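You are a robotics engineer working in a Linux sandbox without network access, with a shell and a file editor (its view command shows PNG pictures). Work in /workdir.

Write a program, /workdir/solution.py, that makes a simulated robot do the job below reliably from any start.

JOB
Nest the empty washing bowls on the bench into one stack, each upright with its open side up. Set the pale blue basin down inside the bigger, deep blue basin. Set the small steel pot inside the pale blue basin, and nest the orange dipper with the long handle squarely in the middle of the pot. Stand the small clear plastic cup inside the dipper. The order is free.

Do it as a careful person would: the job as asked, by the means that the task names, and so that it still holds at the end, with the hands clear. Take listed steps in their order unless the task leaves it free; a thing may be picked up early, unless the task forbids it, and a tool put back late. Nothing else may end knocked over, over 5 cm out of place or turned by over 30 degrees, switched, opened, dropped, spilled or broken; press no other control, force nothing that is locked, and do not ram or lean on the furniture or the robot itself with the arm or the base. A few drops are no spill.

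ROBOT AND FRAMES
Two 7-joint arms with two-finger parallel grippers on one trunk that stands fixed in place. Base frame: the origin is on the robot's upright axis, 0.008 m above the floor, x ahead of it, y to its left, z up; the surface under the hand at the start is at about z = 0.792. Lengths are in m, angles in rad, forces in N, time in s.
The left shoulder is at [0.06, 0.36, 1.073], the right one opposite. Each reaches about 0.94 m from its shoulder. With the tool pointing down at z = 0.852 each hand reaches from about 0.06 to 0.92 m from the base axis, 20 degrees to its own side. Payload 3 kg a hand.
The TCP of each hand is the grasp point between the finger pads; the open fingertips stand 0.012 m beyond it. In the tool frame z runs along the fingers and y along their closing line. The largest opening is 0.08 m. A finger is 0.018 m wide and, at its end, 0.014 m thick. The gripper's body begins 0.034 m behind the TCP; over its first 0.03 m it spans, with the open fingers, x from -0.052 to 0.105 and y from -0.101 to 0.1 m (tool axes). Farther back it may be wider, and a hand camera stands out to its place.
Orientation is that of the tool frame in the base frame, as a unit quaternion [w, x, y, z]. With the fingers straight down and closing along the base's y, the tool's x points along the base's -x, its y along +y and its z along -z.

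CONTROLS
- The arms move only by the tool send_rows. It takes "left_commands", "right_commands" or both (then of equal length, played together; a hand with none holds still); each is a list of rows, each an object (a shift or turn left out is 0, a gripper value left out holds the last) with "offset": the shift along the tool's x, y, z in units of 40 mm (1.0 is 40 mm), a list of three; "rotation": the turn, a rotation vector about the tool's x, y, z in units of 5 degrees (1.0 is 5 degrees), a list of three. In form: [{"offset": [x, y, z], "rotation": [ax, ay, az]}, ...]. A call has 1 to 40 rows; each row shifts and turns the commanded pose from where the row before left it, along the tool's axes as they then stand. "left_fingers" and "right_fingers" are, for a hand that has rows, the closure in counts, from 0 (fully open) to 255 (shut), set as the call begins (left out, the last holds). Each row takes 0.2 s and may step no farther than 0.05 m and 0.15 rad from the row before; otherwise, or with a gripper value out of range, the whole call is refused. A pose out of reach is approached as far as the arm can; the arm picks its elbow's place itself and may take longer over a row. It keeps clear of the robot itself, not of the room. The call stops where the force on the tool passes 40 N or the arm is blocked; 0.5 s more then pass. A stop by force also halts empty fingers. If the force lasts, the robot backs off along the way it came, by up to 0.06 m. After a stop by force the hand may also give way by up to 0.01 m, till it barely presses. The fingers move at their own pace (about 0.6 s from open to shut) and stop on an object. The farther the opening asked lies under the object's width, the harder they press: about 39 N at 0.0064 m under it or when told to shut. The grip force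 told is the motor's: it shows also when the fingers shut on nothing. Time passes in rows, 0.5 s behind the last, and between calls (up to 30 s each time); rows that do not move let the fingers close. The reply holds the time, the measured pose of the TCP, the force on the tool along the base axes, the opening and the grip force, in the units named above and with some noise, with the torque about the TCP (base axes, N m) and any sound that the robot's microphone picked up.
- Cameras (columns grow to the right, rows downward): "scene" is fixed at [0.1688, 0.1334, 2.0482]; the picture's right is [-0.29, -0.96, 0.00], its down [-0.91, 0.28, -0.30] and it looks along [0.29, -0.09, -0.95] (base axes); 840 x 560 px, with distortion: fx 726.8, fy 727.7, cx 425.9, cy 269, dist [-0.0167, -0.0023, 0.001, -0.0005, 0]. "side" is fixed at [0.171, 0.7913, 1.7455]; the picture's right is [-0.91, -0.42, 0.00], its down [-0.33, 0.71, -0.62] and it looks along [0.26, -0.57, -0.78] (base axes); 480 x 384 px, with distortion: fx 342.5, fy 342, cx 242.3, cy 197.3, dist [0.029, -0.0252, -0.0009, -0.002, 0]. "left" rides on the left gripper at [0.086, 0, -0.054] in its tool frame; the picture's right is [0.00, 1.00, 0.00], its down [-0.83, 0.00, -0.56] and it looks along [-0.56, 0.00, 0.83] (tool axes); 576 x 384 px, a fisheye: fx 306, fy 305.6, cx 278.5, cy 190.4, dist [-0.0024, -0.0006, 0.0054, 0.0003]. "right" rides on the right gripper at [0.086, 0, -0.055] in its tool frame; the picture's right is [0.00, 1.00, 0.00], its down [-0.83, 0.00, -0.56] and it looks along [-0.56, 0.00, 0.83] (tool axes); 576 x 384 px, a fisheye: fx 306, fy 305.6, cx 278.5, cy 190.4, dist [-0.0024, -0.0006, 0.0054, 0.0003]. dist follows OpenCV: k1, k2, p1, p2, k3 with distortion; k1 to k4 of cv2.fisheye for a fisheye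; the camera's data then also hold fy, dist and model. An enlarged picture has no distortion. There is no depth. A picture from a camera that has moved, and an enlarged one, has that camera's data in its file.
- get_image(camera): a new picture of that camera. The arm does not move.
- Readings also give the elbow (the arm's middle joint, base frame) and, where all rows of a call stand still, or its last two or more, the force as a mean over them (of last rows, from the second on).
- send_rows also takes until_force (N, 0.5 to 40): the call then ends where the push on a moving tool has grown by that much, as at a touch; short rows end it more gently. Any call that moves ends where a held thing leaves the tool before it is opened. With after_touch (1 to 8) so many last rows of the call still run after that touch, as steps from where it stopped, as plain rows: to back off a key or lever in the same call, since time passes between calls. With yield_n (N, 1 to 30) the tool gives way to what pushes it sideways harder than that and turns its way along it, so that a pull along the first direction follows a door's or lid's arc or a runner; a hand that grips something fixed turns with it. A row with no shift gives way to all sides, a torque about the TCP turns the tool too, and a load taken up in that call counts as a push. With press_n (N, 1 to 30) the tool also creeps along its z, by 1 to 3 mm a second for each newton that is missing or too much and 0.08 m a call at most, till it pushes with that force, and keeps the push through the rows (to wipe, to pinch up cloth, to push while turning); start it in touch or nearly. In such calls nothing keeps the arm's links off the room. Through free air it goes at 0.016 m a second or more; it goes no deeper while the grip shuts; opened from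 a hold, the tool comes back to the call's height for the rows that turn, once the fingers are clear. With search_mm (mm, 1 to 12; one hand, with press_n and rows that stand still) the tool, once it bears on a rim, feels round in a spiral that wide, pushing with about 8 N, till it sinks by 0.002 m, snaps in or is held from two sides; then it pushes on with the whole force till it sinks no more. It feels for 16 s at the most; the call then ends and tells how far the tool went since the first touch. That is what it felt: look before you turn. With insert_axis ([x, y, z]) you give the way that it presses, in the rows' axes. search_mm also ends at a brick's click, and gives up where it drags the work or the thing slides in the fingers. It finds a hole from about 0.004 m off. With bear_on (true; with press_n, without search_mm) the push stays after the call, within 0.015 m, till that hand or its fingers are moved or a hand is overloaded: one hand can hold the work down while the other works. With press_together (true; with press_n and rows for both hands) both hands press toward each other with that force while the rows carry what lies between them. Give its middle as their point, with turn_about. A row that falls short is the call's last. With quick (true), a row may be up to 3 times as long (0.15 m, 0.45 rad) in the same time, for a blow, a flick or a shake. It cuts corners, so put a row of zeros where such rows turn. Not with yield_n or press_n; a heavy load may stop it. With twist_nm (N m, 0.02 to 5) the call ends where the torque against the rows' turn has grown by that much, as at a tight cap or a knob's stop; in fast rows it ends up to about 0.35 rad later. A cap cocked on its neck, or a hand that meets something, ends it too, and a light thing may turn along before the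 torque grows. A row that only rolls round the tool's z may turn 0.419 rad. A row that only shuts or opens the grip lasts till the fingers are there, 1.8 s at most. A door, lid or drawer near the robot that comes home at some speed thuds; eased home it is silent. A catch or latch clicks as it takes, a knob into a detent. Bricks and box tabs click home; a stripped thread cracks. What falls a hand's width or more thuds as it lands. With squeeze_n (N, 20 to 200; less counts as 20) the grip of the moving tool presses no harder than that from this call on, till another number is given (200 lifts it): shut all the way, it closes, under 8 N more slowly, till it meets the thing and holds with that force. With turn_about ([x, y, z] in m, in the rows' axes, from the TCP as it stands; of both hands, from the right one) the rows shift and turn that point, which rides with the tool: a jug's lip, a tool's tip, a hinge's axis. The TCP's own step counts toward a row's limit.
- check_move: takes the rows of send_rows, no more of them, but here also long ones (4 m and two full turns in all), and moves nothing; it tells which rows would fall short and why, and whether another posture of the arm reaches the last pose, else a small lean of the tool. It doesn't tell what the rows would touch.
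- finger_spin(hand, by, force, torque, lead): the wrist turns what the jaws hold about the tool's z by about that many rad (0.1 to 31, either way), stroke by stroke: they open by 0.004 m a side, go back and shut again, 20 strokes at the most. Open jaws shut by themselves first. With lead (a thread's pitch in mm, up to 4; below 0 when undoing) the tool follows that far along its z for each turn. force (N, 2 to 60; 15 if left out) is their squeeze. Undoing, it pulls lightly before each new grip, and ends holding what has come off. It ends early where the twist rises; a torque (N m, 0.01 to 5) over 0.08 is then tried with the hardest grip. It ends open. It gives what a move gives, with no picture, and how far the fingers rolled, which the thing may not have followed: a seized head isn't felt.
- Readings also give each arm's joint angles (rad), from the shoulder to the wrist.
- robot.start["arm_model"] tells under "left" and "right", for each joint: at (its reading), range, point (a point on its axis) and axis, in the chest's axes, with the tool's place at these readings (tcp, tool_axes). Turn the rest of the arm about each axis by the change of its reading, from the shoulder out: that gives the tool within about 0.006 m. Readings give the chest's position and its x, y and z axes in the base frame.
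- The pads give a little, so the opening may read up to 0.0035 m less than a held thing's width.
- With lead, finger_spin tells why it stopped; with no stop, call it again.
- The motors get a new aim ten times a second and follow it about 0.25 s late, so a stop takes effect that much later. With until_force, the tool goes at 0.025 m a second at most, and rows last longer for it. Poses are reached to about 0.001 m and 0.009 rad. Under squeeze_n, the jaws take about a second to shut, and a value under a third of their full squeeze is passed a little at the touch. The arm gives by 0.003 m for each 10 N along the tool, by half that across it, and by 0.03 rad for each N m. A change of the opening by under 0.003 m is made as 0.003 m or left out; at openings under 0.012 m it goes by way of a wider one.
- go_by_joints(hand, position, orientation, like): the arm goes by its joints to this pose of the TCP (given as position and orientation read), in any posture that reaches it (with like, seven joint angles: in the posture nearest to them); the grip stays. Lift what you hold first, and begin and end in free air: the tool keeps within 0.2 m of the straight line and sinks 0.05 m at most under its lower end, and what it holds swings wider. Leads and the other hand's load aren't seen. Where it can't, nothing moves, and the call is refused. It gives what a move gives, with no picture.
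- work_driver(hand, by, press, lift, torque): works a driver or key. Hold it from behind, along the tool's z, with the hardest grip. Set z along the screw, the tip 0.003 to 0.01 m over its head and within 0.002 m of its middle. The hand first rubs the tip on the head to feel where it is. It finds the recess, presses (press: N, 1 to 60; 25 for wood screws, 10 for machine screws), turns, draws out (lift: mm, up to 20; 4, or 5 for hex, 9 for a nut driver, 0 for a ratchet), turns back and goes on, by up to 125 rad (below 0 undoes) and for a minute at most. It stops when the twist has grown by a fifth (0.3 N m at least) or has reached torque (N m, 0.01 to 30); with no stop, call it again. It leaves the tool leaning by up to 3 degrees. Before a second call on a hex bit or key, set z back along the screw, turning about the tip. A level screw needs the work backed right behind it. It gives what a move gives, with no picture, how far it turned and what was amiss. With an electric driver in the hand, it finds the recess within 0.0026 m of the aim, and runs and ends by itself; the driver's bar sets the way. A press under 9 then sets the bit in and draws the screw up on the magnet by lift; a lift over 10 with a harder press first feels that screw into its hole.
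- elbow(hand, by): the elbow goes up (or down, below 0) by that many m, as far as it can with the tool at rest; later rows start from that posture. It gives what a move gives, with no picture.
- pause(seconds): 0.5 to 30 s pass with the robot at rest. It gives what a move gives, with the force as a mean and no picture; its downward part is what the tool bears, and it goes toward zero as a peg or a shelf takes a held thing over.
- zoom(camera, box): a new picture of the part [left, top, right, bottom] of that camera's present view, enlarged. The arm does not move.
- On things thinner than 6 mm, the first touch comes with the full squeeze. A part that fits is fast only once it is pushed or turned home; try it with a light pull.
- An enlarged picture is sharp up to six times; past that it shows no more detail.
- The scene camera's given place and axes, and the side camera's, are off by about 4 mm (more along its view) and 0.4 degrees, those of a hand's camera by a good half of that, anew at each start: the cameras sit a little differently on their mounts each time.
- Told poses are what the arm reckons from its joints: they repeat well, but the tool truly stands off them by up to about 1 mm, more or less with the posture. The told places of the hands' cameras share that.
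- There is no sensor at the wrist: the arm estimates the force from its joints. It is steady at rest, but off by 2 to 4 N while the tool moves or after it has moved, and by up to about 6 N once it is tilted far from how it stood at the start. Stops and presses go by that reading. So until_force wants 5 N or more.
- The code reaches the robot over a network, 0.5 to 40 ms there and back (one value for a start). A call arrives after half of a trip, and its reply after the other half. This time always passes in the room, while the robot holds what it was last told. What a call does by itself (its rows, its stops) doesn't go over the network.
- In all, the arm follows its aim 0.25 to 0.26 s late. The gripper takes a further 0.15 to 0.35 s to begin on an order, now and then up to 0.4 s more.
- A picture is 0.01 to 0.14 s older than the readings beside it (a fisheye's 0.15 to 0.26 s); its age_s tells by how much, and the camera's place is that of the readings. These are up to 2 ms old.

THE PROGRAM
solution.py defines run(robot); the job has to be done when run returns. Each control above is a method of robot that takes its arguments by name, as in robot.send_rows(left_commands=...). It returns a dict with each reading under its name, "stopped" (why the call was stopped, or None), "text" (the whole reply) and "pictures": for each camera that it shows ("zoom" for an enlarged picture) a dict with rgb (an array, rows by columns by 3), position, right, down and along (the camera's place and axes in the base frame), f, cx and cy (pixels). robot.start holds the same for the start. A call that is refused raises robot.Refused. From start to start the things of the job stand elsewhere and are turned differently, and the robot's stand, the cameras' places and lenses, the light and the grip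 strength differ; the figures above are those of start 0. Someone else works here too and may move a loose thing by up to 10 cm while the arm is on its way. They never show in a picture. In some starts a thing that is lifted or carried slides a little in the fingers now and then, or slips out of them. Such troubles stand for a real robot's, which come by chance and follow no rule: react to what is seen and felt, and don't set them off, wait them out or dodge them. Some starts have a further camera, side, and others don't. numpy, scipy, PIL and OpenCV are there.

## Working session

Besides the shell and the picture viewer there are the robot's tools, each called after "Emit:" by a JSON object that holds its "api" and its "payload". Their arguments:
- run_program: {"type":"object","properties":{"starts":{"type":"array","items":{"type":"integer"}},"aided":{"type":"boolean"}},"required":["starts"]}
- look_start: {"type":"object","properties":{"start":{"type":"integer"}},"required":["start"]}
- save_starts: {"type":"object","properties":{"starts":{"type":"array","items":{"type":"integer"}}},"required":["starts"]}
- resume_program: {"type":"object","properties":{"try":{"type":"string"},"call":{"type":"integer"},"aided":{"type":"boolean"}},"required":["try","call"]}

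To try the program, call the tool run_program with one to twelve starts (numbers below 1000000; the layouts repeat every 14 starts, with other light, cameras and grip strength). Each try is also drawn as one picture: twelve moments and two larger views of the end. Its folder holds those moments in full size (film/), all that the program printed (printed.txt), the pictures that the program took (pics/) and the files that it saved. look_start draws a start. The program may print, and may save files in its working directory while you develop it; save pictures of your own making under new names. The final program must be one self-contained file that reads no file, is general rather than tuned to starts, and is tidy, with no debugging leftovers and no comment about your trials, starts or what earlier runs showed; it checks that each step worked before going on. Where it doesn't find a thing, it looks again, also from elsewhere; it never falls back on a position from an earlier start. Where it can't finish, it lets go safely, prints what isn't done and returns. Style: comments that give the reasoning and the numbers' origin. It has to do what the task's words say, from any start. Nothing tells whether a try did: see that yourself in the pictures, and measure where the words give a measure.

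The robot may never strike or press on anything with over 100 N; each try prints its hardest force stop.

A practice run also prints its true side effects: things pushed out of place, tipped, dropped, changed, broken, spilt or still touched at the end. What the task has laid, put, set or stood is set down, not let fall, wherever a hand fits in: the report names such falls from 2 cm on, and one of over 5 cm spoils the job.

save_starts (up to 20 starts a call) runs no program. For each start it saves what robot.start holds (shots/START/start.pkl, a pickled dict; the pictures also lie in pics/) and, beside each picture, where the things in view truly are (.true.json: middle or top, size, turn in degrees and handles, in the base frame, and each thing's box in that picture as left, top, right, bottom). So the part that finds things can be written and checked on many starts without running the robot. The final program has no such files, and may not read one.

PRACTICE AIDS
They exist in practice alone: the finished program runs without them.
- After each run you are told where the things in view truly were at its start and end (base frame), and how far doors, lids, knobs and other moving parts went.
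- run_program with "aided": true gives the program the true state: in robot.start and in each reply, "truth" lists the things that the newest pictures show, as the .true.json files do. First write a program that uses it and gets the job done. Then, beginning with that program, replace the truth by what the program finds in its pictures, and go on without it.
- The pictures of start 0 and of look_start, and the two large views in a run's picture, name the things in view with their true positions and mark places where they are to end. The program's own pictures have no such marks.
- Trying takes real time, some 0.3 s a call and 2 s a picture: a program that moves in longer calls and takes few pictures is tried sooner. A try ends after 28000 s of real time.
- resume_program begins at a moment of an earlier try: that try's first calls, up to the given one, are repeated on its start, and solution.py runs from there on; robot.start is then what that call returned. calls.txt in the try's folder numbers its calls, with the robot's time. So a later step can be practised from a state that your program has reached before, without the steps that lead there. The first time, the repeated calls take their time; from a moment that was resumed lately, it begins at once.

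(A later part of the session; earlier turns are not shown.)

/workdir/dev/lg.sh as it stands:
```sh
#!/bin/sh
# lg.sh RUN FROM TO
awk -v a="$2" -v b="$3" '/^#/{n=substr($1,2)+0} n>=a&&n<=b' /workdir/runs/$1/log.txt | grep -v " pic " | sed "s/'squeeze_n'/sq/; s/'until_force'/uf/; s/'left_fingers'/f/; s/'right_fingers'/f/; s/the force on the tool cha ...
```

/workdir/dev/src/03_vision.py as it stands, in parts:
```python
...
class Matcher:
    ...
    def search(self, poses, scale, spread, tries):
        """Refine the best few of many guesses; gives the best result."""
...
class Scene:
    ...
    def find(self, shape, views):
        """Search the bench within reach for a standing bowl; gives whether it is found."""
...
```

```bash
cd /workdir && dev/lg.sh 050_start201 20 165 | grep -v "search\|check" | cut -c1-150
```

```text
#20 t39.3 l n4 {sq: 200, f: 115} [0.361 0.58 1.15 ] F [0.2, -0.3, 0.3] op 0.0439 0.0 J [ 0.1 -0.7 -0.7]
#21 t44.8 l n25 [ 0.412 -0.276 1.09 ] F [1.0, 1.1, 1.7] op 0.0439 0.1 J [0.6 0.5 0.7]
 track pale b at [ 0.59 -0.322 0.808] tilt 0.0 s 0.990 m 0.72 | err [-2.5 -0.3 -0. ] truetilt 0 (0.2s)
#24 t48.6 l n10 [ 0.413 -0.274 0.958] F [2.4, -0.9, 2.3] op 0.0439 0.0 J [0.6 0.6 0.6]
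 track pale b at [ 0.591 -0.322 0.808] tilt 0.0 s 0.990 m 0.71 | err [-2.2 -0. -0. ] truetilt 0 (0.3s)
#27 t50.7 l n1 [ 0.414 -0.275 0.957] F [1.6, -0.3, 2.4] op 0.0439 0.1 J [0.6 0.6 0.6]
 shows pale blue basin 0.67 (0.0s)
#28 t53.9 l n13 {uf: 6} [ 0.435 -0.28 0.912] F [1.8, -0.1, 2.6] op 0.0439 0.0 J [0.6 0.7 0.5]
#29 t55.6 l n4 {sq: 200, f: 255} [ 0.434 -0.281 0.913] F [2.2, -0.9, 5.0] op 0.0031 35.9 J [0.6 0.7 0.5]
#30 t56.7 l n3 [ 0.435 -0.28 0.942] F [3.8, 0.7, -0.7] op 0.0031 36.4 J [0.6 0.7 0.6]
 look_at_load pale b at [ 0.594 -0.317 0.837] tilt 0.9 s 0.990 m 0.63 | err [ 3.5 -0.8 -0.6] truetilt 1 tcp r,z 0.1626 0.1065 (0.4s)
#36 t60.2 l n3 [ 0.434 -0.28 1.041] F [1.7, 0.1, -1.4] op 0.0031 36.4 J [0.6 0.6 0.6]
#37 t61.8 l n2 [ 0.436 -0.248 1.08 ] F [1.4, 0.6, -1.1] op 0.0031 36.2 J [0.5 0.4 0.7]
#38 t62.7 l n2 [ 0.438 -0.214 1.118] F [2.1, 0.0, -0.5] op 0.0031 35.2 J [0.4 0.3 0.7]
#39 t63.4 l n1 [ 0.439 -0.182 1.119] F [2.3, -1.0, -1.2] op 0.0031 35.8 J [0.4 0.2 0.7]
#40 t64.3 l n1 [ 0.439 -0.149 1.119] F [2.4, 0.4, 0.3] op 0.0031 35.7 J [0.3 0.1 0.7]
#41 t65.0 l n1 [ 0.442 -0.115 1.118] F [1.5, 0.7, 0.2] op 0.0031 36.2 J [0.3 0. 0.7]
#42 t66.5 l n1 [ 0.442 -0.084 1.118] F [1.3, 0.0, -0.3] op 0.0031 36.6 J [ 0.3 -0.1 0.6]
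#43 t67.3 l n1 [ 0.444 -0.05 1.119] F [1.7, -0.2, -0.5] op 0.0031 35.9 J [ 0.3 -0.2 0.6]
#44 t68.1 l n1 [ 0.445 -0.018 1.118] F [3.1, 0.3, -1.3] op 0.0031 35.9 J [ 0.2 -0.3 0.6]
#45 t68.8 l n1 [0.446 0.016 1.117] F [2.4, -0.2, -0.3] op 0.0031 35.7 J [ 0.2 -0.3 0.5]
#46 t69.7 l n1 [0.448 0.048 1.119] F [1.8, -0.1, -1.9] op 0.0031 35.8 J [ 0.2 -0.4 0.5]
#47 t70.5 l n1 [0.449 0.081 1.118] F [3.0, -0.5, 0.0] op 0.0031 36.1 J [ 0.2 -0.4 0.4]
#48 t71.4 l n1 [0.45 0.113 1.118] F [2.3, 0.3, 0.1] op 0.0031 35.6 J [ 0.3 -0.5 0.3]
#49 t72.8 l n1 [0.451 0.147 1.119] F [2.5, 0.1, -1.6] op 0.0031 36.1 J [ 0.2 -0.6 0.3]
 look_at_load pale b at [0.608 0.141 1.012] tilt 2.2 s 0.990 m 0.61 | err [ 0.1 -4.8 -0.8] truetilt 1 tcp r,z 0.1600 0.1017 (0.4s)
 track big bl at [0.614 0.146 0.812] tilt 0.0 s 0.997 m 0.81 | err [-0.7 -2.1 4.2] truetilt 0 (0.6s)
#54 t78.1 l n9 [0.479 0.145 1. ] F [1.2, 0.2, -1.5] op 0.0031 36.1 J [ 0.2 -0.2 0.3]
#55 t80.8 l n7 {uf: 6} [0.478 0.144 0.976] F [0.5, 1.6, 0.0] op 0.0031 36.2 J [ 0.2 -0.2 0.3]
#56 t82.1 l n4 {sq: 20, f: 255} [0.477 0.142 0.979] F [0.0, -1.5, 4.5] op 0.0714 0.1 J [ 0.2 -0.2 0.3]
#57 t82.7 l n14 [0.477 0.144 0.972] F [0.9, -0.3, 1.1] op 0.0048 0.0 STOP stopped in row 1 (left hand): the held thing left the tool; the commanded po
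Looking again: the left hand did not arrive: stopped in row 1 (left hand): the held thing left the tool; the commanded pose is now the measured one
#58 t83.8 l n3 [0.477 0.144 0.972] F [1.3, -0.2, 0.8] op 0.0 2.7 J [ 0.2 -0.1 0.3]
 look_at_load SETBACK the pale blue basin is not in the fingers
Looking again: the pale blue basin is not in the fingers
#59 t86.1 l n9 [0.476 0.145 1.09 ] F [1.5, -0.5, 0.2] op 0.0 2.9 J [ 0.2 -0.3 0.3]
#60 t89.5 l n14 [0.45 0.55 1.195] F [0.0, -1.0, -2.5] op 0.0 2.9 J [-0.3 -0.2 -0.1]
#61 t91.6 l n4 {sq: 200, f: 0} [0.45 0.55 1.195] F [0.1, -0.3, -2.7] op 0.0799 0.1 J [-0.3 -0.2 -0.1]
#64 t95.6 l n12 [0.448 0.149 1.194] F [0.1, -0.7, -2.3] op 0.0799 0.1 J [-0. -0.2 0.4]
#67 t100.0 l n14 [0.358 0.579 1.16 ] F [1.1, -2.3, 0.2] op 0.0799 0.0 J [ 0.1 -0.7 -0.7]
#68 go_by_joints [0.061, -0.686, -0.714, 2.346, 0.002, 1.426, -1.728]
#69 t104.1 r n14 [ 0.45 -0.55 1.195] F [-1.8, -0.4, 0.8] op 0.0799 0.0 J [-0.2 -0.2 -0.2]
#72 t108.1 r n12 [ 0.45 -0.149 1.195] F [-1.2, -0.4, 2.7] op 0.0799 0.0 J [ 0.1 -0.2 0.3]
 track big bl at [0.614 0.146 0.812] tilt 0.0 s 0.997 m 0.81 | err [-24.7 -4.1 4.2] truetilt 0 UNSEEN (1.2s)
 track steel at [ 0.391 -0.15 0.809] tilt 0.0 s 0.985 m 0.73 | err [ 0.1 -0.8 0.9] truetilt 0 (0.6s)
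 track orange at [ 0.366 -0.379 0.811] tilt 0.0 s 0.994 m 0.75 | err [ 0.8 -1.2 2.8] truetilt 0 (0.7s)
 track clear at [0.559 0.477 0.806] tilt 0.0 s 0.989 m 0.71 | err [ 1. -2. -1.5] truetilt 0 (1.1s)
#75 t115.9 r n14 [ 0.36 -0.58 1.158] F [-1.1, 0.5, 2.2] op 0.0799 0.0 J [ 0.2 -0.8 -0.8]
#76 go_by_joints [0.051, -0.675, -0.709, 2.347, 0.014, 1.419, -1.747]
#77 t120.8 l n17 [0.568 0.032 1.092] F [-1.5, -1.6, -0.7] op 0.0799 0.1 J [0.3 0.3 0.3]
#80 t123.2 l n4 [0.614 0.146 1.091] F [-0.7, -0.3, -1.7] op 0.0799 0.0 J [0.2 0.3 0.3]
#83 t125.5 l n4 [0.658 0.258 1.089] F [0.5, -1.6, -3.1] op 0.0799 0.1 J [0. 0.3 0.2]
#86 t149.7 l n7 [0.574 0.033 1.09 ] F [-0.5, -0.7, -2.2] op 0.0799 0.0 J [0.3 0.4 0.3]
#89 t152.1 l n4 [0.616 0.146 1.089] F [-0.9, -2.3, -0.5] op 0.0799 0.0 J [0.2 0.3 0.2]
#92 t154.4 l n4 [0.66 0.257 1.09 ] F [-1.0, -1.9, -0.6] op 0.0799 0.0 J [0. 0.3 0.2]
 find big bl at [0.638 0.147 0.81 ] tilt 0.0 s 0.997 m 0.75 | err [-0.7 -2.7 2.3] truetilt 0 bench 0.8095 (0.7s)
Looking #94 FELL basin tilt 0 r 0.02 up 0.07 m 0.73 err [-1.1 -1.6 3. ] 
The pale blue basin has slipped into its place; no hand fits in to reseat it.
 PICK steel pot left az -150 z [ 0.04 0.02 -1. ] x [-0.5 0.87 -0. ] rel [ 0.04 0.02 -1. ]
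#96 t172.9 l n4 {sq: 200, f: 159} [0.66 0.258 1.09 ] F [0.1, -2.1, -1.0] op 0.0303 0.0 J [0. 0.3 0.2]
#97 t176.6 l n16 [ 0.333 -0.184 1.089] F [1.7, 0.2, -0.1] op 0.0303 0.0 J [0.6 0.2 0.6]
 track steel at [ 0.389 -0.149 0.808] tilt 0.0 s 0.985 m 0.79 | err [-2.3 -0.4 0.2] truetilt 0 (0.2s)
#100 t181.4 l n15 [ 0.331 -0.183 0.881] F [0.5, -1.0, -0.1] op 0.0303 0.0 J [0.6 0.5 0.5]
 track steel at [ 0.389 -0.149 0.808] tilt 0.0 s 0.985 m 0.79 | err [28.7 40.6 0.2] truetilt 0 (0.6s)
#103 t183.8 l n1 [ 0.332 -0.182 0.882] F [1.1, -1.2, -0.8] op 0.0303 0.1 J [0.6 0.5 0.5]
 shows steel pot 0.09 (0.0s)
Looking again: the steel pot is not where it was
#104 t187.3 l n15 [ 0.333 -0.183 1.089] F [-0.2, -0.4, -0.7] op 0.0303 0.1 J [0.5 0.2 0.6]
#105 t193.0 l n22 [0.447 0.55 1.194] F [-0.4, -0.1, -2.5] op 0.0303 0.0 J [-0.1 -0.3 -0.2]
#106 t195.6 l n4 {sq: 200, f: 0} [0.447 0.55 1.194] F [-0.3, -0.2, -2.6] op 0.0799 0.1 J [-0.1 -0.3 -0.2]
#109 t199.6 l n12 [0.449 0.15 1.194] F [-1.3, 1.0, -1.4] op 0.0799 0.0 J [ 0.2 -0.2 0.3]
#112 t204.0 l n14 [0.358 0.579 1.16 ] F [1.4, -1.7, 1.1] op 0.0799 0.0 J [ 0.2 -0.8 -0.8]
#113 go_by_joints [0.047, -0.681, -0.703, 2.347, 0.012, 1.426, -1.74]
#114 t208.3 r n14 [ 0.45 -0.549 1.195] F [-0.2, 1.4, 1.6] op 0.0799 0.0 J [-0.2 -0.2 -0.2]
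#117 t213.0 r n12 [ 0.451 -0.152 1.195] F [-1.0, 1.1, 1.5] op 0.0799 0.0 J [ 0.1 -0.2 0.3]
 track big bl at [0.638 0.147 0.81 ] tilt 0.0 s 0.997 m 0.75 | err [-0.5 -2.8 2.1] truetilt 0 (0.7s)
 track pale b at [0.66 0.143 0.818] tilt 0.0 s 0.990 m 0.79 | err [-1.5 -3.6 5.9] truetilt 0 (0.6s)
 track steel at [ 0.36 -0.191 0.808] tilt 0.0 s 0.985 m 0.74 | err [ 0. -1.3 0.5] truetilt 0 (0.6s)
 track orange at [ 0.366 -0.378 0.81 ] tilt 0.0 s 0.994 m 0.74 | err [ 0.8 -1.1 2. ] truetilt 0 (0.8s)
 track clear at [0.559 0.477 0.807] tilt 0.0 s 0.989 m 0.70 | err [ 1. -2. -1.3] truetilt 0 (0.6s)
#120 t223.2 r n14 [ 0.36 -0.579 1.162] F [-4.1, 2.4, 2.9] op 0.0799 0.1 J [ 0.2 -0.8 -0.8]
#121 go_by_joints [0.049, -0.677, -0.7, 2.342, 0.01, 1.426, -1.738]
 PICK steel pot left az -150 z [ 0.04 0.02 -1. ] x [-0.5 0.87 -0. ] rel [ 0.04 0.02 -1. ]
#123 t227.0 l n4 {sq: 200, f: 159} [0.358 0.579 1.16 ] F [1.8, -1.0, 0.6] op 0.0303 0.1 J [ 0. -0.7 -0.7]
#124 t232.3 l n24 [ 0.302 -0.224 1.087] F [0.3, -0.5, -0.5] op 0.0303 0.0 J [0.3 0.4 1. ]
 track steel at [ 0.358 -0.191 0.808] tilt 0.0 s 0.985 m 0.78 | err [-2.4 -1.2 0.4] truetilt 0 (0.2s)
#127 t237.1 l n15 [ 0.3 -0.224 0.883] F [0.4, -0.2, 0.1] op 0.0303 0.0 J [0.5 0.7 0.8]
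 track steel at [ 0.357 -0.19 0.809] tilt 0.0 s 0.985 m 0.77 | err [-2.6 -0.3 1.4] truetilt 0 (0.4s)
#130 t239.2 l n1 [ 0.3 -0.224 0.883] F [0.8, -1.1, -0.5] op 0.0303 0.0 J [0.5 0.7 0.8]
 shows steel pot 0.77 (0.0s)
#131 t242.4 l n13 {uf: 6} [ 0.302 -0.222 0.833] F [0.6, 0.2, 0.1] op 0.0303 0.1 J [0.5 0.8 0.7]
#132 t244.1 l n4 {sq: 200, f: 255} [ 0.302 -0.223 0.833] F [0.2, 1.7, 0.0] op 0.0048 36.0 J [0.5 0.8 0.7]
#133 t245.2 l n3 [ 0.302 -0.222 0.862] F [0.1, -0.1, -2.7] op 0.0048 36.4 J [0.5 0.7 0.8]
 look_at_load steel at [ 0.357 -0.189 0.838] tilt 0.9 s 0.985 m 0.63 | err [0.7 0.4 0.9] truetilt 0 tcp r,z 0.0637 0.0255 (0.2s)
#137 t250.7 l n19 [0.636 0.115 1.037] F [0.7, -0.8, -1.7] op 0.0048 36.0 J [-0.3 0.4 0.8]
 look_at_load steel at [0.682 0.159 1.011] tilt 1.2 s 0.985 m 0.61 | err [0.2 0.8 0.4] truetilt 1 tcp r,z 0.0639 0.0252 (0.2s)
 track pale b at [0.66 0.146 0.814] tilt 0.0 s 0.990 m 0.68 | err [-1.7 -0.9 1.4] truetilt 0 (0.2s)
#140 t255.0 l n12 [0.637 0.121 0.873] F [0.5, -0.5, -2.5] op 0.0048 35.9 J [-0.3 0.6 0.7]
#141 t257.1 l n7 {uf: 6} [0.638 0.12 0.853] F [0.2, -0.1, -1.2] op 0.0048 36.2 STOP stopped in row 7 (left hand): TOUCH
#142 t258.2 l n2 {uf: 6} [0.637 0.121 0.853] F [-0.9, -1.5, 0.7] op 0.0048 36.1 STOP stopped in row 2 (left hand): TOUCH
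#143 t259.9 l n4 {sq: 200, f: 159} [0.638 0.121 0.852] F [-0.4, -1.4, 0.4] op 0.0299 0.1 J [-0.2 0.7 0.7]
 PUT steel pot nest
#144 t263.9 l n17 [0.636 0.121 1.089] F [0.8, -0.8, -1.3] op 0.0299 0.1 J [-0.4 0.4 0.9]
#145 t265.6 l n6 [0.637 0.094 1.089] F [-0.8, 0.5, -1.3] op 0.0299 0.1 J [-0.1 0.5 0.7]
#146 t267.7 l n4 {sq: 200, f: 0} [0.637 0.094 1.089] F [-1.0, -0.1, -1.3] op 0.0796 0.0 J [-0.1 0.5 0.7]
#149 t270.2 l n5 [0.685 0.246 1.09 ] F [-0.2, -2.4, -0.9] op 0.0796 0.1 J [-0.3 0.5 0.7]
 track big bl at [0.638 0.149 0.81 ] tilt 0.0 s 0.997 m 0.64 | err [-1.2 -1.5 1.8] truetilt 0 (0.4s)
 track pale b at [0.661 0.145 0.814] tilt 0.0 s 0.990 m 0.82 | err [-1.3 -1.6 1.7] truetilt 0 (0.3s)
 track steel at [0.68 0.162 0.816] tilt 0.0 s 0.985 m 0.81 | err [-1.1 -1.9 0.4] truetilt 0 (0.6s)
#152 t277.8 l n14 [0.36 0.581 1.16 ] F [1.5, -1.1, 0.2] op 0.0796 0.1 J [-0.7 -0.5 -0.1]
#153 go_by_joints [0.054, -0.67, -0.71, 2.339, 0.014, 1.428, -1.745]
 PICK orange dipper right az -52 z [-0.1 0.12 -0.99] x [-0.79 -0.62 -0. ] rel [-0.11 -0.11 -0.99]
#155 t281.6 r n4 {sq: 200, f: 159} [ 0.359 -0.579 1.162] F [-1.9, -0.1, 1.4] op 0.0306 0.0 J [ 0. -0.7 -0.7]
#156 t283.5 r n7 [ 0.408 -0.43 1.089] F [-1.0, 0.2, 2.0] op 0.0306 0.0 J [-0. -0.5 -0.2]
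 track orange at [ 0.366 -0.378 0.811] tilt 0.0 s 0.994 m 0.73 | err [ 0.6 -0.9 3. ] truetilt 0 (0.2s)
#159 t287.7 r n12 [ 0.406 -0.431 0.929] F [-2.4, 3.5, 3.9] op 0.0306 0.1 J [ 0. -0.3 -0.3]
 track orange at [ 0.366 -0.378 0.81 ] tilt 0.0 s 0.994 m 0.74 | err [ 0.7 -1. 2.5] truetilt 0 (0.4s)
#162 t289.9 r n1 [ 0.407 -0.431 0.928] F [-0.2, 3.1, 1.9] op 0.0306 0.0 J [ 0. -0.3 -0.2]
 shows orange dipper 0.75 (0.0s)
#163 t293.0 r n13 {uf: 6} [ 0.402 -0.425 0.88 ] F [-0.3, 2.6, 1.1] op 0.0306 0.0 J [ 0. -0.2 -0.3]
#164 t294.7 r n4 {sq: 200, f: 255} [ 0.402 -0.425 0.88 ] F [0.7, 3.0, 2.5] op 0.0031 36.2 J [ 0. -0.2 -0.3]
#165 t295.9 r n3 [ 0.401 -0.425 0.91 ] F [-1.0, 0.6, 0.6] op 0.0031 35.3 J [ 0. -0.2 -0.2]
```

```bash
cd /workdir && python - <<'EOF'
import glob,re,collections
C=collections.Counter()
for f in sorted(glob.glob('runs/*/log.txt')):
    L=open(f).read().split('\n')
    for i,l in enumerate(L):
        if "'squeeze_n': 20," in l and 'until_force' in L[i-1] and float(re.search(r' op (\S+)',L[i-1]).group(1))<0.02:
            op=float(re.search(r' op (\S+)',l).group(1)); C[round(op,3)]+=1
            if op>0.008: print(f,l[:140])
print(C)
EOF
sed -n 50,60p runs/050_start201/calls.txt
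```

```text
runs/050_start201/log.txt #56 t82.1 l n4 {'squeeze_n': 20, 'left_fingers': 255} [0.477 0.142 0.979] F [0.0, -1.5, 4.5] op 0.0714 0.1  J [ 0.2 -0.2  0.3]
Counter({0.003: 100, 0.004: 36, 0.005: 22, 0.071: 1})
50 73.8 s pause
51 73.8 s get_image
52 74.9 s pause
53 74.9 s get_image
54 78.1 s send_rows
55 80.8 s send_rows
56 82.1 s send_rows
57 82.7 s send_rows
58 83.8 s send_rows
59 86.1 s send_rows
60 89.5 s send_rows
```

Emit:
{"api": "resume_program", "payload": {"try": "049_start201", "call": 92, "aided": true}}

```text
start 201: the program ran to its end; ended at 1497 s after 785 calls; force stops 0; side effects: pressed on fixed pane with the arm or base; picture: runs/051_start201/film.png
truly, at the start (base frame, m): pale blue basin middle [0.593, -0.322, 0.874], turned -96.0 degrees; big blue basin middle [0.615, 0.148, 0.897], turned -96.0 degrees; steel pot middle [0.391, -0.149, 0.834], turned -96.0 degrees; orange water dipper middle [0.359, -0.43, 0.854], turned -96.0 degrees; clear dosing cup middle [0.558, 0.479, 0.843], turned -52.0 degrees; green spout cap middle [0.799, -0.476, 1.039], turned -106.0 degrees
truly, at the end (base frame, m): pale blue basin middle [0.621, 0.147, 0.878], turned -67.0 degrees; big blue basin middle [0.615, 0.148, 0.897], turned -96.0 degrees; steel pot middle [0.405, -0.14, 0.834], turned -114.0 degrees; orange water dipper middle [0.359, -0.43, 0.854], turned -96.0 degrees; clear dosing cup middle [0.558, 0.479, 0.843], turned -52.0 degrees; sponge middle [0.513, -0.766, 0.824]
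right  18 (right hand): the arm was blocked (hand on something outside) | PUT steel pot stand | PUT steel pot stand | PUT steel pot stand | PUT steel pot stand | PUT steel pot stand | PUT steel pot stand | PUT steel pot stand | PUT steel pot stand | PUT steel pot stand | PUT steel pot stand | PUT steel pot stand | ... | Not done: the steel pot is not nested in the pale blue basin. | Not done: the orange dipper is not nested in the steel pot. | Not done: the clear cup is not nested in the orange dipper.
```

```bash
cd /workdir && dev/lg.sh 051_start201 0 110 | grep -v "check" | cut -c1-170 | head -100
```

```text
#1 t155.3 l n14 [0.45 0.55 1.185] F [-1.0, -1.2, -1.6] op 0.0796 0.1 J [-0.2 -0.2 -0.2]
#4 t159.4 l n12 [0.451 0.149 1.184] F [-0.7, 0.3, -1.3] op 0.0796 0.1 J [ 0.1 -0.2 0.3]
#7 t164.2 l n14 [0.36 0.58 1.151] F [1.1, -0.2, 0.4] op 0.0796 0.1 J [ 0.2 -0.8 -0.8]
#8 go_by_joints [0.052, -0.677, -0.717, 2.363, 0.007, 1.4, -1.749]
#9 t168.5 r n14 [ 0.45 -0.55 1.185] F [0.2, 2.4, -0.7] op 0.0799 0.1 J [-0.2 -0.2 -0.2]
#12 t173.2 r n12 [ 0.451 -0.151 1.185] F [-1.1, -0.2, 2.2] op 0.0799 0.1 J [ 0.1 -0.2 0.3]
 search big bl at [0.613 0.146 0.794] tilt 0.0 s 0.963 m 0.41 | err [ -1.8 -1.6 -13.7] truetilt 0 (0.7s)
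 find none bench 0.8000 (0.7s)
 search pale b at [0.62 0.145 0.816] tilt 0.0 s 0.991 m 0.73 | err [-0.6 -2.4 3.9] truetilt 0 (0.7s)
 find pale b at [0.62 0.145 0.816] tilt 0.0 s 0.991 m 0.73 | err [-0.6 -2.4 3.9] truetilt 0 bench 0.8164 (0.7s)
 search steel at [ 0.421 -0.063 0.808] tilt 0.0 s 0.989 m 0.56 | err [ 0. -1. -0.1] truetilt 0 (1.2s)
 find steel at [ 0.421 -0.063 0.808] tilt 0.0 s 0.989 m 0.56 | err [ 0. -1. -0.1] truetilt 0 bench 0.8122 (1.2s)
 search orange at [ 0.366 -0.378 0.809] tilt 0.0 s 0.994 m 0.75 | err [ 0.9 -0.8 1.3] truetilt 0 (1.8s)
 find orange at [ 0.366 -0.378 0.809] tilt 0.0 s 0.994 m 0.75 | err [ 0.9 -0.8 1.3] truetilt 0 bench 0.8093 (1.9s)
 search clear at [ 0.225 -0.46 0.806] tilt 0.0 s 1.064 m 0.47 | err [-332.5 -939.5 -2.3] truetilt 0 (1.1s)
 find none bench 0.8093 (1.2s)
#15 t184.0 r n14 [ 0.36 -0.579 1.16 ] F [-2.8, 0.5, 2.3] op 0.0799 0.0 J [ 0.2 -0.8 -0.8]
#16 go_by_joints [0.049, -0.681, -0.7, 2.347, 0.01, 1.422, -1.74]
#17 t188.9 l n17 [0.568 0.034 1.09 ] F [-1.4, -0.2, -1.7] op 0.0796 0.1 J [0.3 0.3 0.3]
#20 t191.3 l n4 [0.614 0.146 1.09 ] F [-0.6, -2.0, -2.2] op 0.0796 0.0 J [0.1 0.3 0.3]
#23 t193.7 l n4 [0.656 0.258 1.089] F [-0.8, -2.2, -1.5] op 0.0796 0.0 J [0. 0.3 0.2]
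 search big bl at [0.609 0.132 0.807] tilt 2.3 s 0.963 m 0.50 | err [ -4.9 -12.4 -1. ] truetilt 0 (5.7s)
 search big bl at [0.607 0.146 0.949] tilt 5.4 s 0.963 m 0.51 | err [-16.1 -1.6 140.2] truetilt 0 (4.1s)
 search big bl at [0.61 0.132 0.807] tilt 2.1 s 0.963 m 0.51 | err [ -4.6 -12.7 -0.6] truetilt 0 (4.4s)
 search big bl at [0.607 0.146 0.949] tilt 5.3 s 0.963 m 0.51 | err [-15.9 -2.1 140.4] truetilt 0 (3.3s)
 search big bl at [0.61 0.132 0.807] tilt 2.2 s 0.963 m 0.50 | err [ -4.2 -12.9 -0.9] truetilt 0 (3.3s)
 search big bl at [0.607 0.148 0.958] tilt 176.1 s 0.963 m 0.48 | err [ -3.4 -3.5 -27.3] truetilt 0 (3.0s)
 search_fallen big bl at [0.608 0.145 0.949] tilt 5.3 s 0.963 m 0.51 | err [-15.6 -2.8 140.5] truetilt 0 (29.1s)
#26 t226.9 l n13 [0.361 0.579 1.161] F [0.5, -0.2, 1.8] op 0.0796 0.1 J [-0.2 -0.6 -0.5]
#27 go_by_joints [0.047, -0.672, -0.7, 2.342, 0.017, 1.424, -1.738]
#28 t232.8 r n18 [ 0.296 -0.645 1.092] F [-0.7, 1.7, 2.0] op 0.0799 0.0 J [-0.5 -0.4 -0.3]
#31 t235.3 r n4 [ 0.36 -0.541 1.093] F [0.0, 0.2, 2.1] op 0.0799 0.1 J [-0.4 -0.5 -0.1]
#34 t238.4 r n4 [ 0.421 -0.441 1.093] F [-1.0, 1.6, 2.0] op 0.0799 0.1 J [-0.3 -0.4 0. ]
 search clear at [ 0.238 -0.355 0.824] tilt 92.2 s 1.064 m 0.42 | err [-328.3 -867.6 -20.2] truetilt 0 (6.1s)
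 search clear at [ 0.326 -0.437 0.874] tilt 73.3 s 1.064 m 0.26 | err [-241.3 -947.8 40.6] truetilt 0 (2.2s)
 search clear at [ 0.24 -0.33 0.881] tilt 174.0 s 1.064 m 0.39 | err [-321.7 -807.7 3.1] truetilt 0 (5.7s)
 search clear at [ 0.327 -0.382 0.836] tilt 114.3 s 1.064 m 0.39 | err [-199.4 -863.3 -21.3] truetilt 0 (2.5s)
 search clear at [ 0.177 -0.872 0.83 ] tilt 77.8 s 1.064 m 0.43 | err [ -388.3 -1384.9 -5.6] truetilt 0 (5.4s)
 search clear at [ 0.4 -0.387 0.812] tilt 74.6 s 1.064 m 0.39 | err [-191.6 -865.7 -21.4] truetilt 0 (2.4s)
 search_fallen clear at [ 0.176 -0.875 0.825] tilt 77.1 s 1.064 m 0.44 | err [ -389.2 -1387.8 -9.9] truetilt 0 (30.6s)
#37 t275.5 r n18 [ 0.057 -0.911 1.092] F [0.2, 1.3, 2.9] op 0.0799 0.0 STOP stopped in row 18 (right hand): the arm was blocked (hand on something outside); the
Looking again: the right hand did not arrive: stopped in row 18 (right hand): the arm was blocked (hand on something outside); the commanded pose is now the mea
#38 t281.0 r n24 [ 0.36 -0.58 1.163] F [-2.9, 1.1, 2.7] op 0.0799 0.1 J [-0. -0.6 -0.6]
#39 go_by_joints [0.049, -0.67, -0.702, 2.334, 0.016, 1.433, -1.742]
#40 t285.2 l n14 [0.451 0.548 1.198] F [-1.5, -0.7, -1.8] op 0.0796 0.0 J [-0.2 -0.2 -0.2]
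#43 t289.9 l n12 [0.45 0.151 1.198] F [-0.8, -2.0, -1.0] op 0.0796 0.0 J [ 0.1 -0.2 0.3]
#46 t295.0 l n14 [0.362 0.579 1.163] F [1.5, -0.1, 0.5] op 0.0796 0.2 J [ 0.2 -0.8 -0.8]
#47 go_by_joints [0.056, -0.675, -0.7, 2.337, 0.012, 1.426, -1.737]
#48 t299.4 r n14 [ 0.45 -0.549 1.197] F [-1.4, 0.0, 2.5] op 0.0799 0.1 J [-0.2 -0.2 -0.2]
#51 t303.4 r n12 [ 0.449 -0.149 1.198] F [-0.3, 0.1, 0.8] op 0.0799 0.0 J [ 0.1 -0.2 0.3]
 search big bl at [0.624 0.139 0.816] tilt 0.0 s 0.963 m 0.59 | err [ 8.8 -8.9 8.3] truetilt 0 (0.6s)
 track big bl at [0.599 0.149 0.948] tilt 6.4 s 0.963 m 0.54 | err [-25.5 0.7 139.5] truetilt 0 (1.3s)
 search pale b at [0.621 0.145 0.816] tilt 0.0 s 0.991 m 0.00 | err [-0.5 -1.6 4. ] truetilt 0 (0.6s)
 track pale b at [0.62 0.145 0.816] tilt 0.0 s 0.991 m 0.73 | err [-0.6 -2.4 3.9] truetilt 0 (1.2s)
 search steel at [ 0.422 -0.062 0.806] tilt 0.0 s 0.989 m 0.62 | err [ 0.8 0.4 -2.2] truetilt 0 (0.6s)
 track steel at [ 0.422 -0.06 0.804] tilt 0.0 s 0.989 m 0.62 | err [ 1.1 1.6 -4.1] truetilt 0 (1.2s)
 track orange at [ 0.366 -0.379 0.809] tilt 0.0 s 0.994 m 0.74 | err [ 0.9 -1.2 1.4] truetilt 0 (0.8s)
#54 t312.9 r n16 [ 0.297 -0.646 1.092] F [-0.7, 1.6, 3.3] op 0.0799 0.0 J [-0.4 -0.4 -0.4]
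#57 t315.3 r n4 [ 0.36 -0.542 1.092] F [-0.4, 1.1, 2.7] op 0.0799 0.1 J [-0.3 -0.5 -0.2]
#60 t317.7 r n4 [ 0.422 -0.439 1.092] F [-1.1, 1.3, 2.6] op 0.0799 0.0 J [-0.2 -0.4 -0.1]
 search clear at [ 0.237 -0.356 0.822] tilt 89.0 s 1.064 m 0.37 | err [-328.3 -869.4 -20.7] truetilt 0 (6.2s)
 search clear at [ 0.326 -0.437 0.873] tilt 73.5 s 1.064 m 0.28 | err [-241.2 -948.4 39.6] truetilt 0 (2.1s)
 search clear at [ 0.333 -0.387 0.807] tilt 72.3 s 1.064 m 0.40 | err [-192.4 -870.1 -25.4] truetilt 0 (5.4s)
 search clear at [ 0.332 -0.388 0.807] tilt 72.4 s 1.064 m 0.40 | err [-192.5 -870.6 -25.3] truetilt 0 (2.4s)
 search clear at [ 0.176 -0.88 0.818] tilt 78.4 s 1.064 m 0.44 | err [ -389.4 -1392.1 -17.7] truetilt 0 (5.1s)
 search clear at [ 0.332 -0.388 0.815] tilt 107.9 s 1.064 m 0.45 | err [-192.9 -864. -38.8] truetilt 0 (2.3s)
 search_fallen clear at [ 0.333 -0.39 0.816] tilt 109.8 s 1.064 m 0.45 | err [-192.9 -863.9 -39.3] truetilt 0 (29.4s)
#63 t349.5 r n4 [ 0.4 -0.508 1.093] F [0.0, 2.0, 2.8] op 0.0799 0.1 J [-0.2 -0.4 -0.2]
#66 t351.9 r n4 [ 0.409 -0.387 1.092] F [0.2, 0.8, 1.3] op 0.0799 0.1 J [-0. -0.5 -0. ]
#69 t354.3 r n4 [ 0.419 -0.268 1.093] F [-0.1, -0.7, 2.3] op 0.0799 0.1 J [ 0.1 -0.4 0.1]
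 search clear at [ 0.229 -0.444 0.825] tilt 89.2 s 1.064 m 0.43 | err [-329.2 -887.6 -17.2] truetilt 0 (8.3s)
 search clear at [ 0.326 -0.438 0.872] tilt 70.6 s 1.064 m 0.29 | err [-241.1 -948.6 40.8] truetilt 0 (2.9s)
 search clear at [ 0.4 -0.387 0.813] tilt 70.8 s 1.064 m 0.45 | err [-190.7 -864.5 -18.2] truetilt 0 (8.2s)
 search clear at [ 0.33 -0.396 0.829] tilt 112.2 s 1.064 m 0.49 | err [-196.3 -869.8 -27.3] truetilt 0 (3.9s)
 search clear at [ 0.4 -0.388 0.813] tilt 70.2 s 1.064 m 0.45 | err [-190.7 -864.6 -18.4] truetilt 0 (8.0s)
 search clear at [ 0.33 -0.396 0.829] tilt 112.5 s 1.064 m 0.49 | err [-195.8 -869.8 -27.6] truetilt 0 (3.7s)
 search_fallen clear at [ 0.33 -0.396 0.828] tilt 112.8 s 1.064 m 0.50 | err [-195.9 -869.8 -28.5] truetilt 0 (41.8s)
The pale blue basin has slipped into its place; no hand fits in to reseat it.
#72 t388.8 r n15 [ 0.36 -0.58 1.166] F [-1.4, 2.9, 1.0] op 0.0799 0.1 J [ 0.2 -0.8 -0.8]
#73 go_by_joints [0.049, -0.679, -0.703, 2.334, 0.014, 1.435, -1.738]
 PICK steel pot left az 165 z [ 0.17 0.47 -0.87] x [0.2 0.84 0.5 ] rel [ 0.17 0.47 -0.87]
#75 t392.3 l n4 {sq: 200, f: 159} [0.362 0.579 1.164] F [0.3, 0.1, 0.7] op 0.0303 0.0 J [ 0.1 -0.7 -0.7]
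#76 t396.6 l n19 [ 0.351 -0.068 1.096] F [1.4, 1.0, -0.3] op 0.0303 0.1 J [0.4 0.2 0.8]
 track steel at [ 0.418 -0.061 0.805] tilt 0.0 s 0.989 m 0.73 | err [-2.6 1. -2.6] truetilt 0 (0.2s)
#79 t401.4 l n15 [ 0.346 -0.069 0.888] F [1.4, -0.5, -0.2] op 0.0303 0.0 J [0.5 0.5 0.7]
 track steel at [ 0.419 -0.061 0.808] tilt 0.0 s 0.989 m 0.76 | err [-1.9 1.3 0.3] truetilt 0 (0.4s)
#82 t403.5 l n1 [ 0.348 -0.067 0.892] F [0.1, 0.1, -1.4] op 0.0303 0.0 J [0.4 0.5 0.7]
 shows steel pot 0.80 (0.0s)
#83 t406.7 l n13 {uf: 6} [ 0.357 -0.043 0.848] F [2.6, -0.2, 1.0] op 0.0303 0.0 J [0.4 0.5 0.6]
#84 t408.4 l n4 {sq: 200, f: 255} [ 0.357 -0.042 0.847] F [2.2, 0.0, 0.4] op 0.0054 36.0 J [0.4 0.5 0.6]
#85 t409.7 l n4 [ 0.329 -0.075 0.878] F [1.5, 0.9, -2.5] op 0.0054 36.4 J [0.5 0.5 0.7]
 look_at_load steel at [ 0.392 -0.089 0.836] tilt 1.2 s 0.989 m 0.69 | err [ 0.9 1.2 -2.7] truetilt 0 tcp r,z 0.0645 0.0420 (0.2s)
#89 t413.9 l n12 [ 0.343 -0.123 1.21 ] F [0.7, 1.7, -3.5] op 0.0054 36.4 J [0.6 0.4 0.8]
 look_at_load steel at [ 0.405 -0.14 1.169] tilt 0.9 s 0.989 m 0.70 | err [ 1.1 0.3 -2.2] truetilt 1 tcp r,z 0.0641 0.0413 (0.2s)
#92 t420.4 l n24 [ 0.346 -0.126 0.875] F [1.4, 0.1, -2.1] op 0.0054 35.8 J [0.6 0.6 0.7]
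#93 t422.3 l n7 {uf: 6} [ 0.346 -0.126 0.85 ] F [1.7, 0.9, -1.4] op 0.0054 35.7 J [0.6 0.7 0.7]
#94 t424.0 l n4 {sq: 200, f: 159} [ 0.346 -0.125 0.85 ] F [1.2, -0.1, 0.0] op 0.0303 0.1 J [0.6 0.7 0.7]
#95 t425.3 l n4 [ 0.338 -0.149 0.892] F [1.7, 0.9, -1.1] op 0.0303 0.0 J [0.6 0.7 0.7]
Looking PUT steel pot stand
#96 t428.8 l n15 [ 0.337 -0.15 1.096] F [1.6, 0.8, -0.5] op 0.0303 0.0 J [0.6 0.4 0.8]
```

View /workdir/runs/051_start201/film.png

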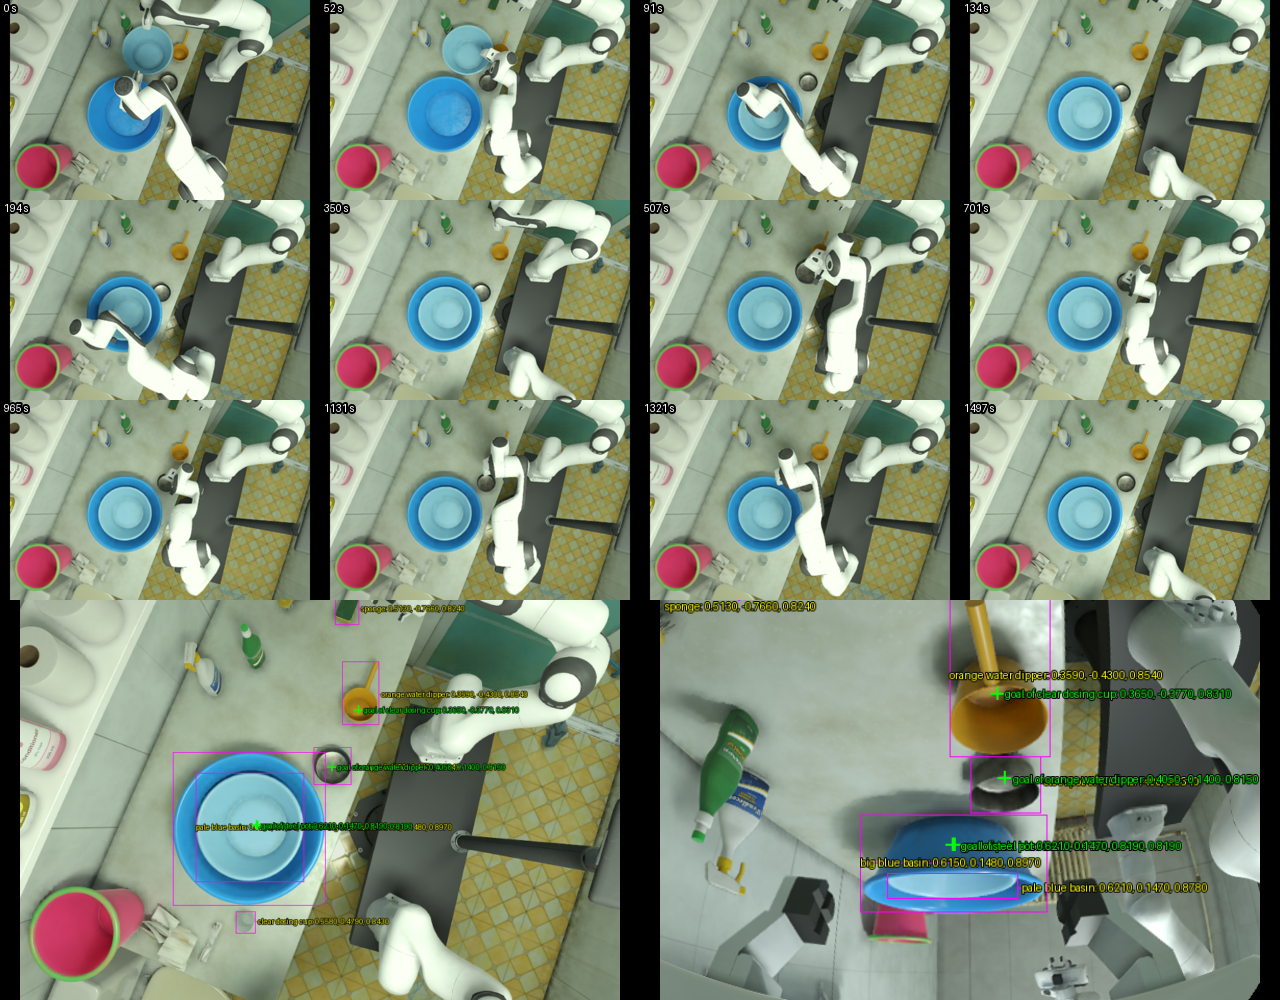

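```bash
cd /workdir && python - <<'EOF'
import glob,re,collections,numpy as np,cv2
E=collections.defaultdict(list)
for f in sorted(glob.glob('runs/*/log.txt')):
    n=int(re.search(r'start(\d+)',f).group(1))%14
    for m in re.finditer(r'^#\d+ t\S+ ([lr]) n\d+ (?:\{.*?\} | )\[([^\]]*)\]',open(f).read(),re.M):
        E[n].append(np.array(m.group(2).split(),float))
for n in sorted(E):
    P=np.array(E[n]); print(n,P[P[:,1].argmin()],P[P[:,1].argmax()],P[P[:,0].argmin()])
ims=[cv2.imread(f) for f in ('runs/049_start206/pics/006_left.png','runs/049_start206/pics/016_right.png')]
a=np.hstack(ims); s=cv2.imread('runs/049_start206/pics/000_scene.png')
cv2.imwrite('/tmp/a.png',np.vstack([a,cv2.resize(s,(1152,768))]))
EOF
grep -l "blocked" runs/*/log.txt
```

```text
0 [ 0.361 -0.78   1.115] [0.36  0.78  1.115] [ 0.314 -0.273  1.071]
1 [ 0.36  -0.78   1.124] [0.36  0.78  1.124] [ 0.293 -0.275  0.89 ]
2 [ 0.36  -0.781  1.118] [0.359 0.78  1.119] [0.328 0.62  1.077]
3 [ 0.36  -0.78   1.112] [0.375 0.924 1.096] [-0.044  0.731  1.073]
4 [ 0.331 -0.621  1.074] [0.412 0.814 1.072] [ 0.269 -0.209  1.075]
5 [ 0.057 -0.911  1.092] [0.332 0.62  1.08 ] [ 0.057 -0.911  1.092]
6 [ 0.36  -0.78   1.125] [0.45  0.783 1.085] [ 0.302 -0.162  1.087]
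7 [ 0.36  -0.78   1.124] [0.36  0.78  1.125] [ 0.327 -0.619  1.086]
8 [ 0.361 -0.78   1.118] [0.361 0.78  1.118] [ 0.325 -0.104  0.884]
9 [ 0.329 -0.621  1.082] [0.424 0.68  0.919] [0.259 0.03  1.08 ]
10 [ 0.331 -0.621  1.078] [0.324 0.713 0.894] [ 0.289 -0.101  1.078]
11 [ 0.332 -0.621  1.081] [0.552 0.73  0.92 ] [ 0.33 -0.62  1.08]
12 [ 0.33 -0.62  1.08] [0.442 0.695 1.085] [0.327 0.002 0.874]
13 [ 0.361 -0.78   1.12 ] [0.36  0.781 1.119] [ 0.271 -0.155  0.888]
runs/016_start29/log.txt
runs/051_start201/log.txt
```

View /tmp/a.png

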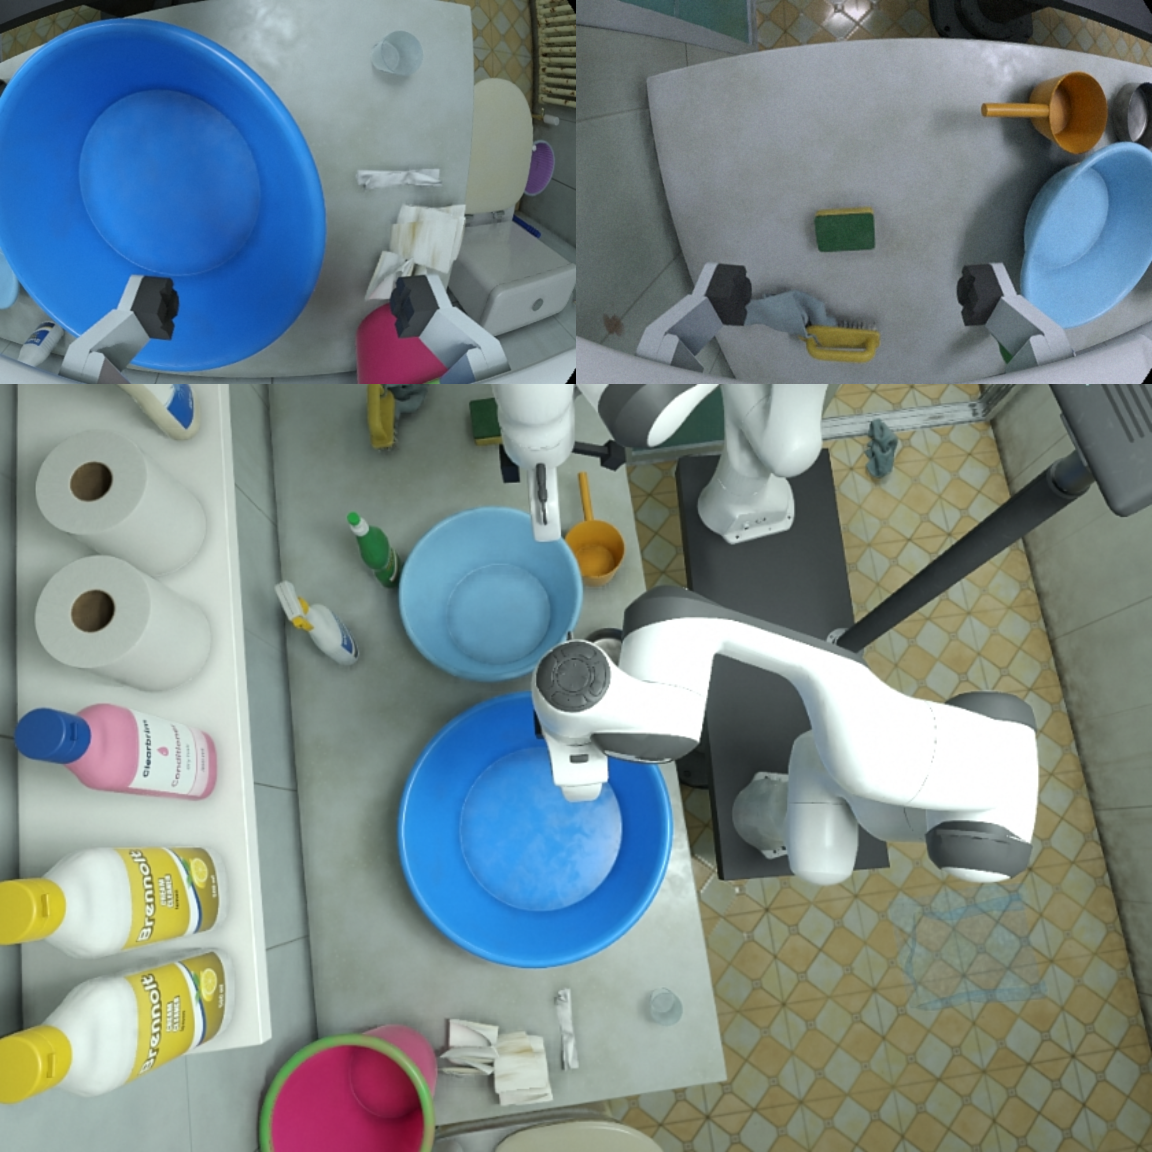

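```bash
cd /workdir && python - <<'EOF'
import glob,re,collections,numpy as np
M=[]
for f in sorted(glob.glob('runs/0[2-5]*/log.txt')):
    s=open(f).read(); s=s[:s.find('PICK')]
    m=re.findall(r'search +clear +at .*? m (\S+) \| err \[([^\]]*)\]',s)
    if not m: continue
    M.append(float(m[0][0]))
    k=re.findall(r'search_fallen clear +at .*? m (\S+) \| err \[([^\]]*)\]',s)
    if k: print(f,m[0],k)
print(len(M),np.percentile(M,[0,2,5,10,50]))
EOF
grep -h "FELL" runs/0[2-4]*/log.txt | grep -o "FELL [a-z]* .* m [0-9.]* .*" | awk '{print $2,$10,$12,$13,$14,$15}' | sort -k2 -n | head -20
```

```text
runs/022_start46/log.txt ('0.54', '-3.  -0.9  2.1') [('0.62', '-1.7 -1.   2.1')]
runs/032_start46/log.txt ('0.51', ' 202.  -258.6    6.5') [('0.54', '-2.  -0.6  1.5'), ('0.62', '-1.7 -1.   2.3')]
runs/033_start46/log.txt ('0.53', '-2.8 -0.8  1.2') [('0.60', '-1.7 -1.2  2.3')]
runs/037_start60/log.txt ('0.54', ' 0.5 -1.1  5.5') [('0.59', '-0.1 -0.3  2.9')]
runs/043_start60/log.txt ('0.55', ' 0.3 -1.   5.2') [('0.59', '-0.4 -0.3  4.1')]
runs/045_start60/log.txt ('0.54', ' 0.2 -1.4  5.5') [('0.59', '-0.4 -0.1  3. ')]
runs/048_start86/log.txt ('0.55', '-3.3 -2.4 -1. ') [('0.60', '-1.4 -1.8  0.6')]
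runs/051_start201/log.txt ('0.47', '-332.5 -939.5   -2.3') [('0.44', ' -389.2 -1387.8    -9.9'), ('0.45', '-192.9 -863.9  -39.3'), ('0.50', '-195.9 -869.8  -28.5')]
110 [0.47   0.5318 0.5445 0.587  0.68  ]
cup 0.52 [ 468.1 -867.3 -5.6]
pot 0.52 [225.3 -90.7 846.5] 
pot 0.65 [ 225.3 -141.5 810.
pot 0.67 [-0.8 -0.1 0.9] 
cup 0.68 [0.5 0.5 0.9] 
dipper 0.68 [ 1.4 -1.4 0.4]
pot 0.68 [224.1 -89.6 800.4] 
cup 0.69 [ 0.5 -0.5 2.9]
dipper 0.69 [-1. -0.2 -0.5] 
pot 0.69 [ 0.5 -0.6 -0.6]
dipper 0.70 [-0.2 -0.5 1.3] 
dipper 0.70 [-0.3 -0.3 -0.1] 
dipper 0.70 [-0.3 -0.7 0. ]
basin 0.71 [0.4 0.5 0.8] 
pot 0.71 [-0.8 -0.3 0.1] 
pot 0.71 [-1.2 0.3 0.3] 
pot 0.71 [-1.2 0.5 0.7] 
basin 0.72 [ 1.6 -0.1 1.4]
basin 0.72 [-1.9 0.6 4.1] 
dipper 0.72 [ 0.3 -0.6 1.1]
```

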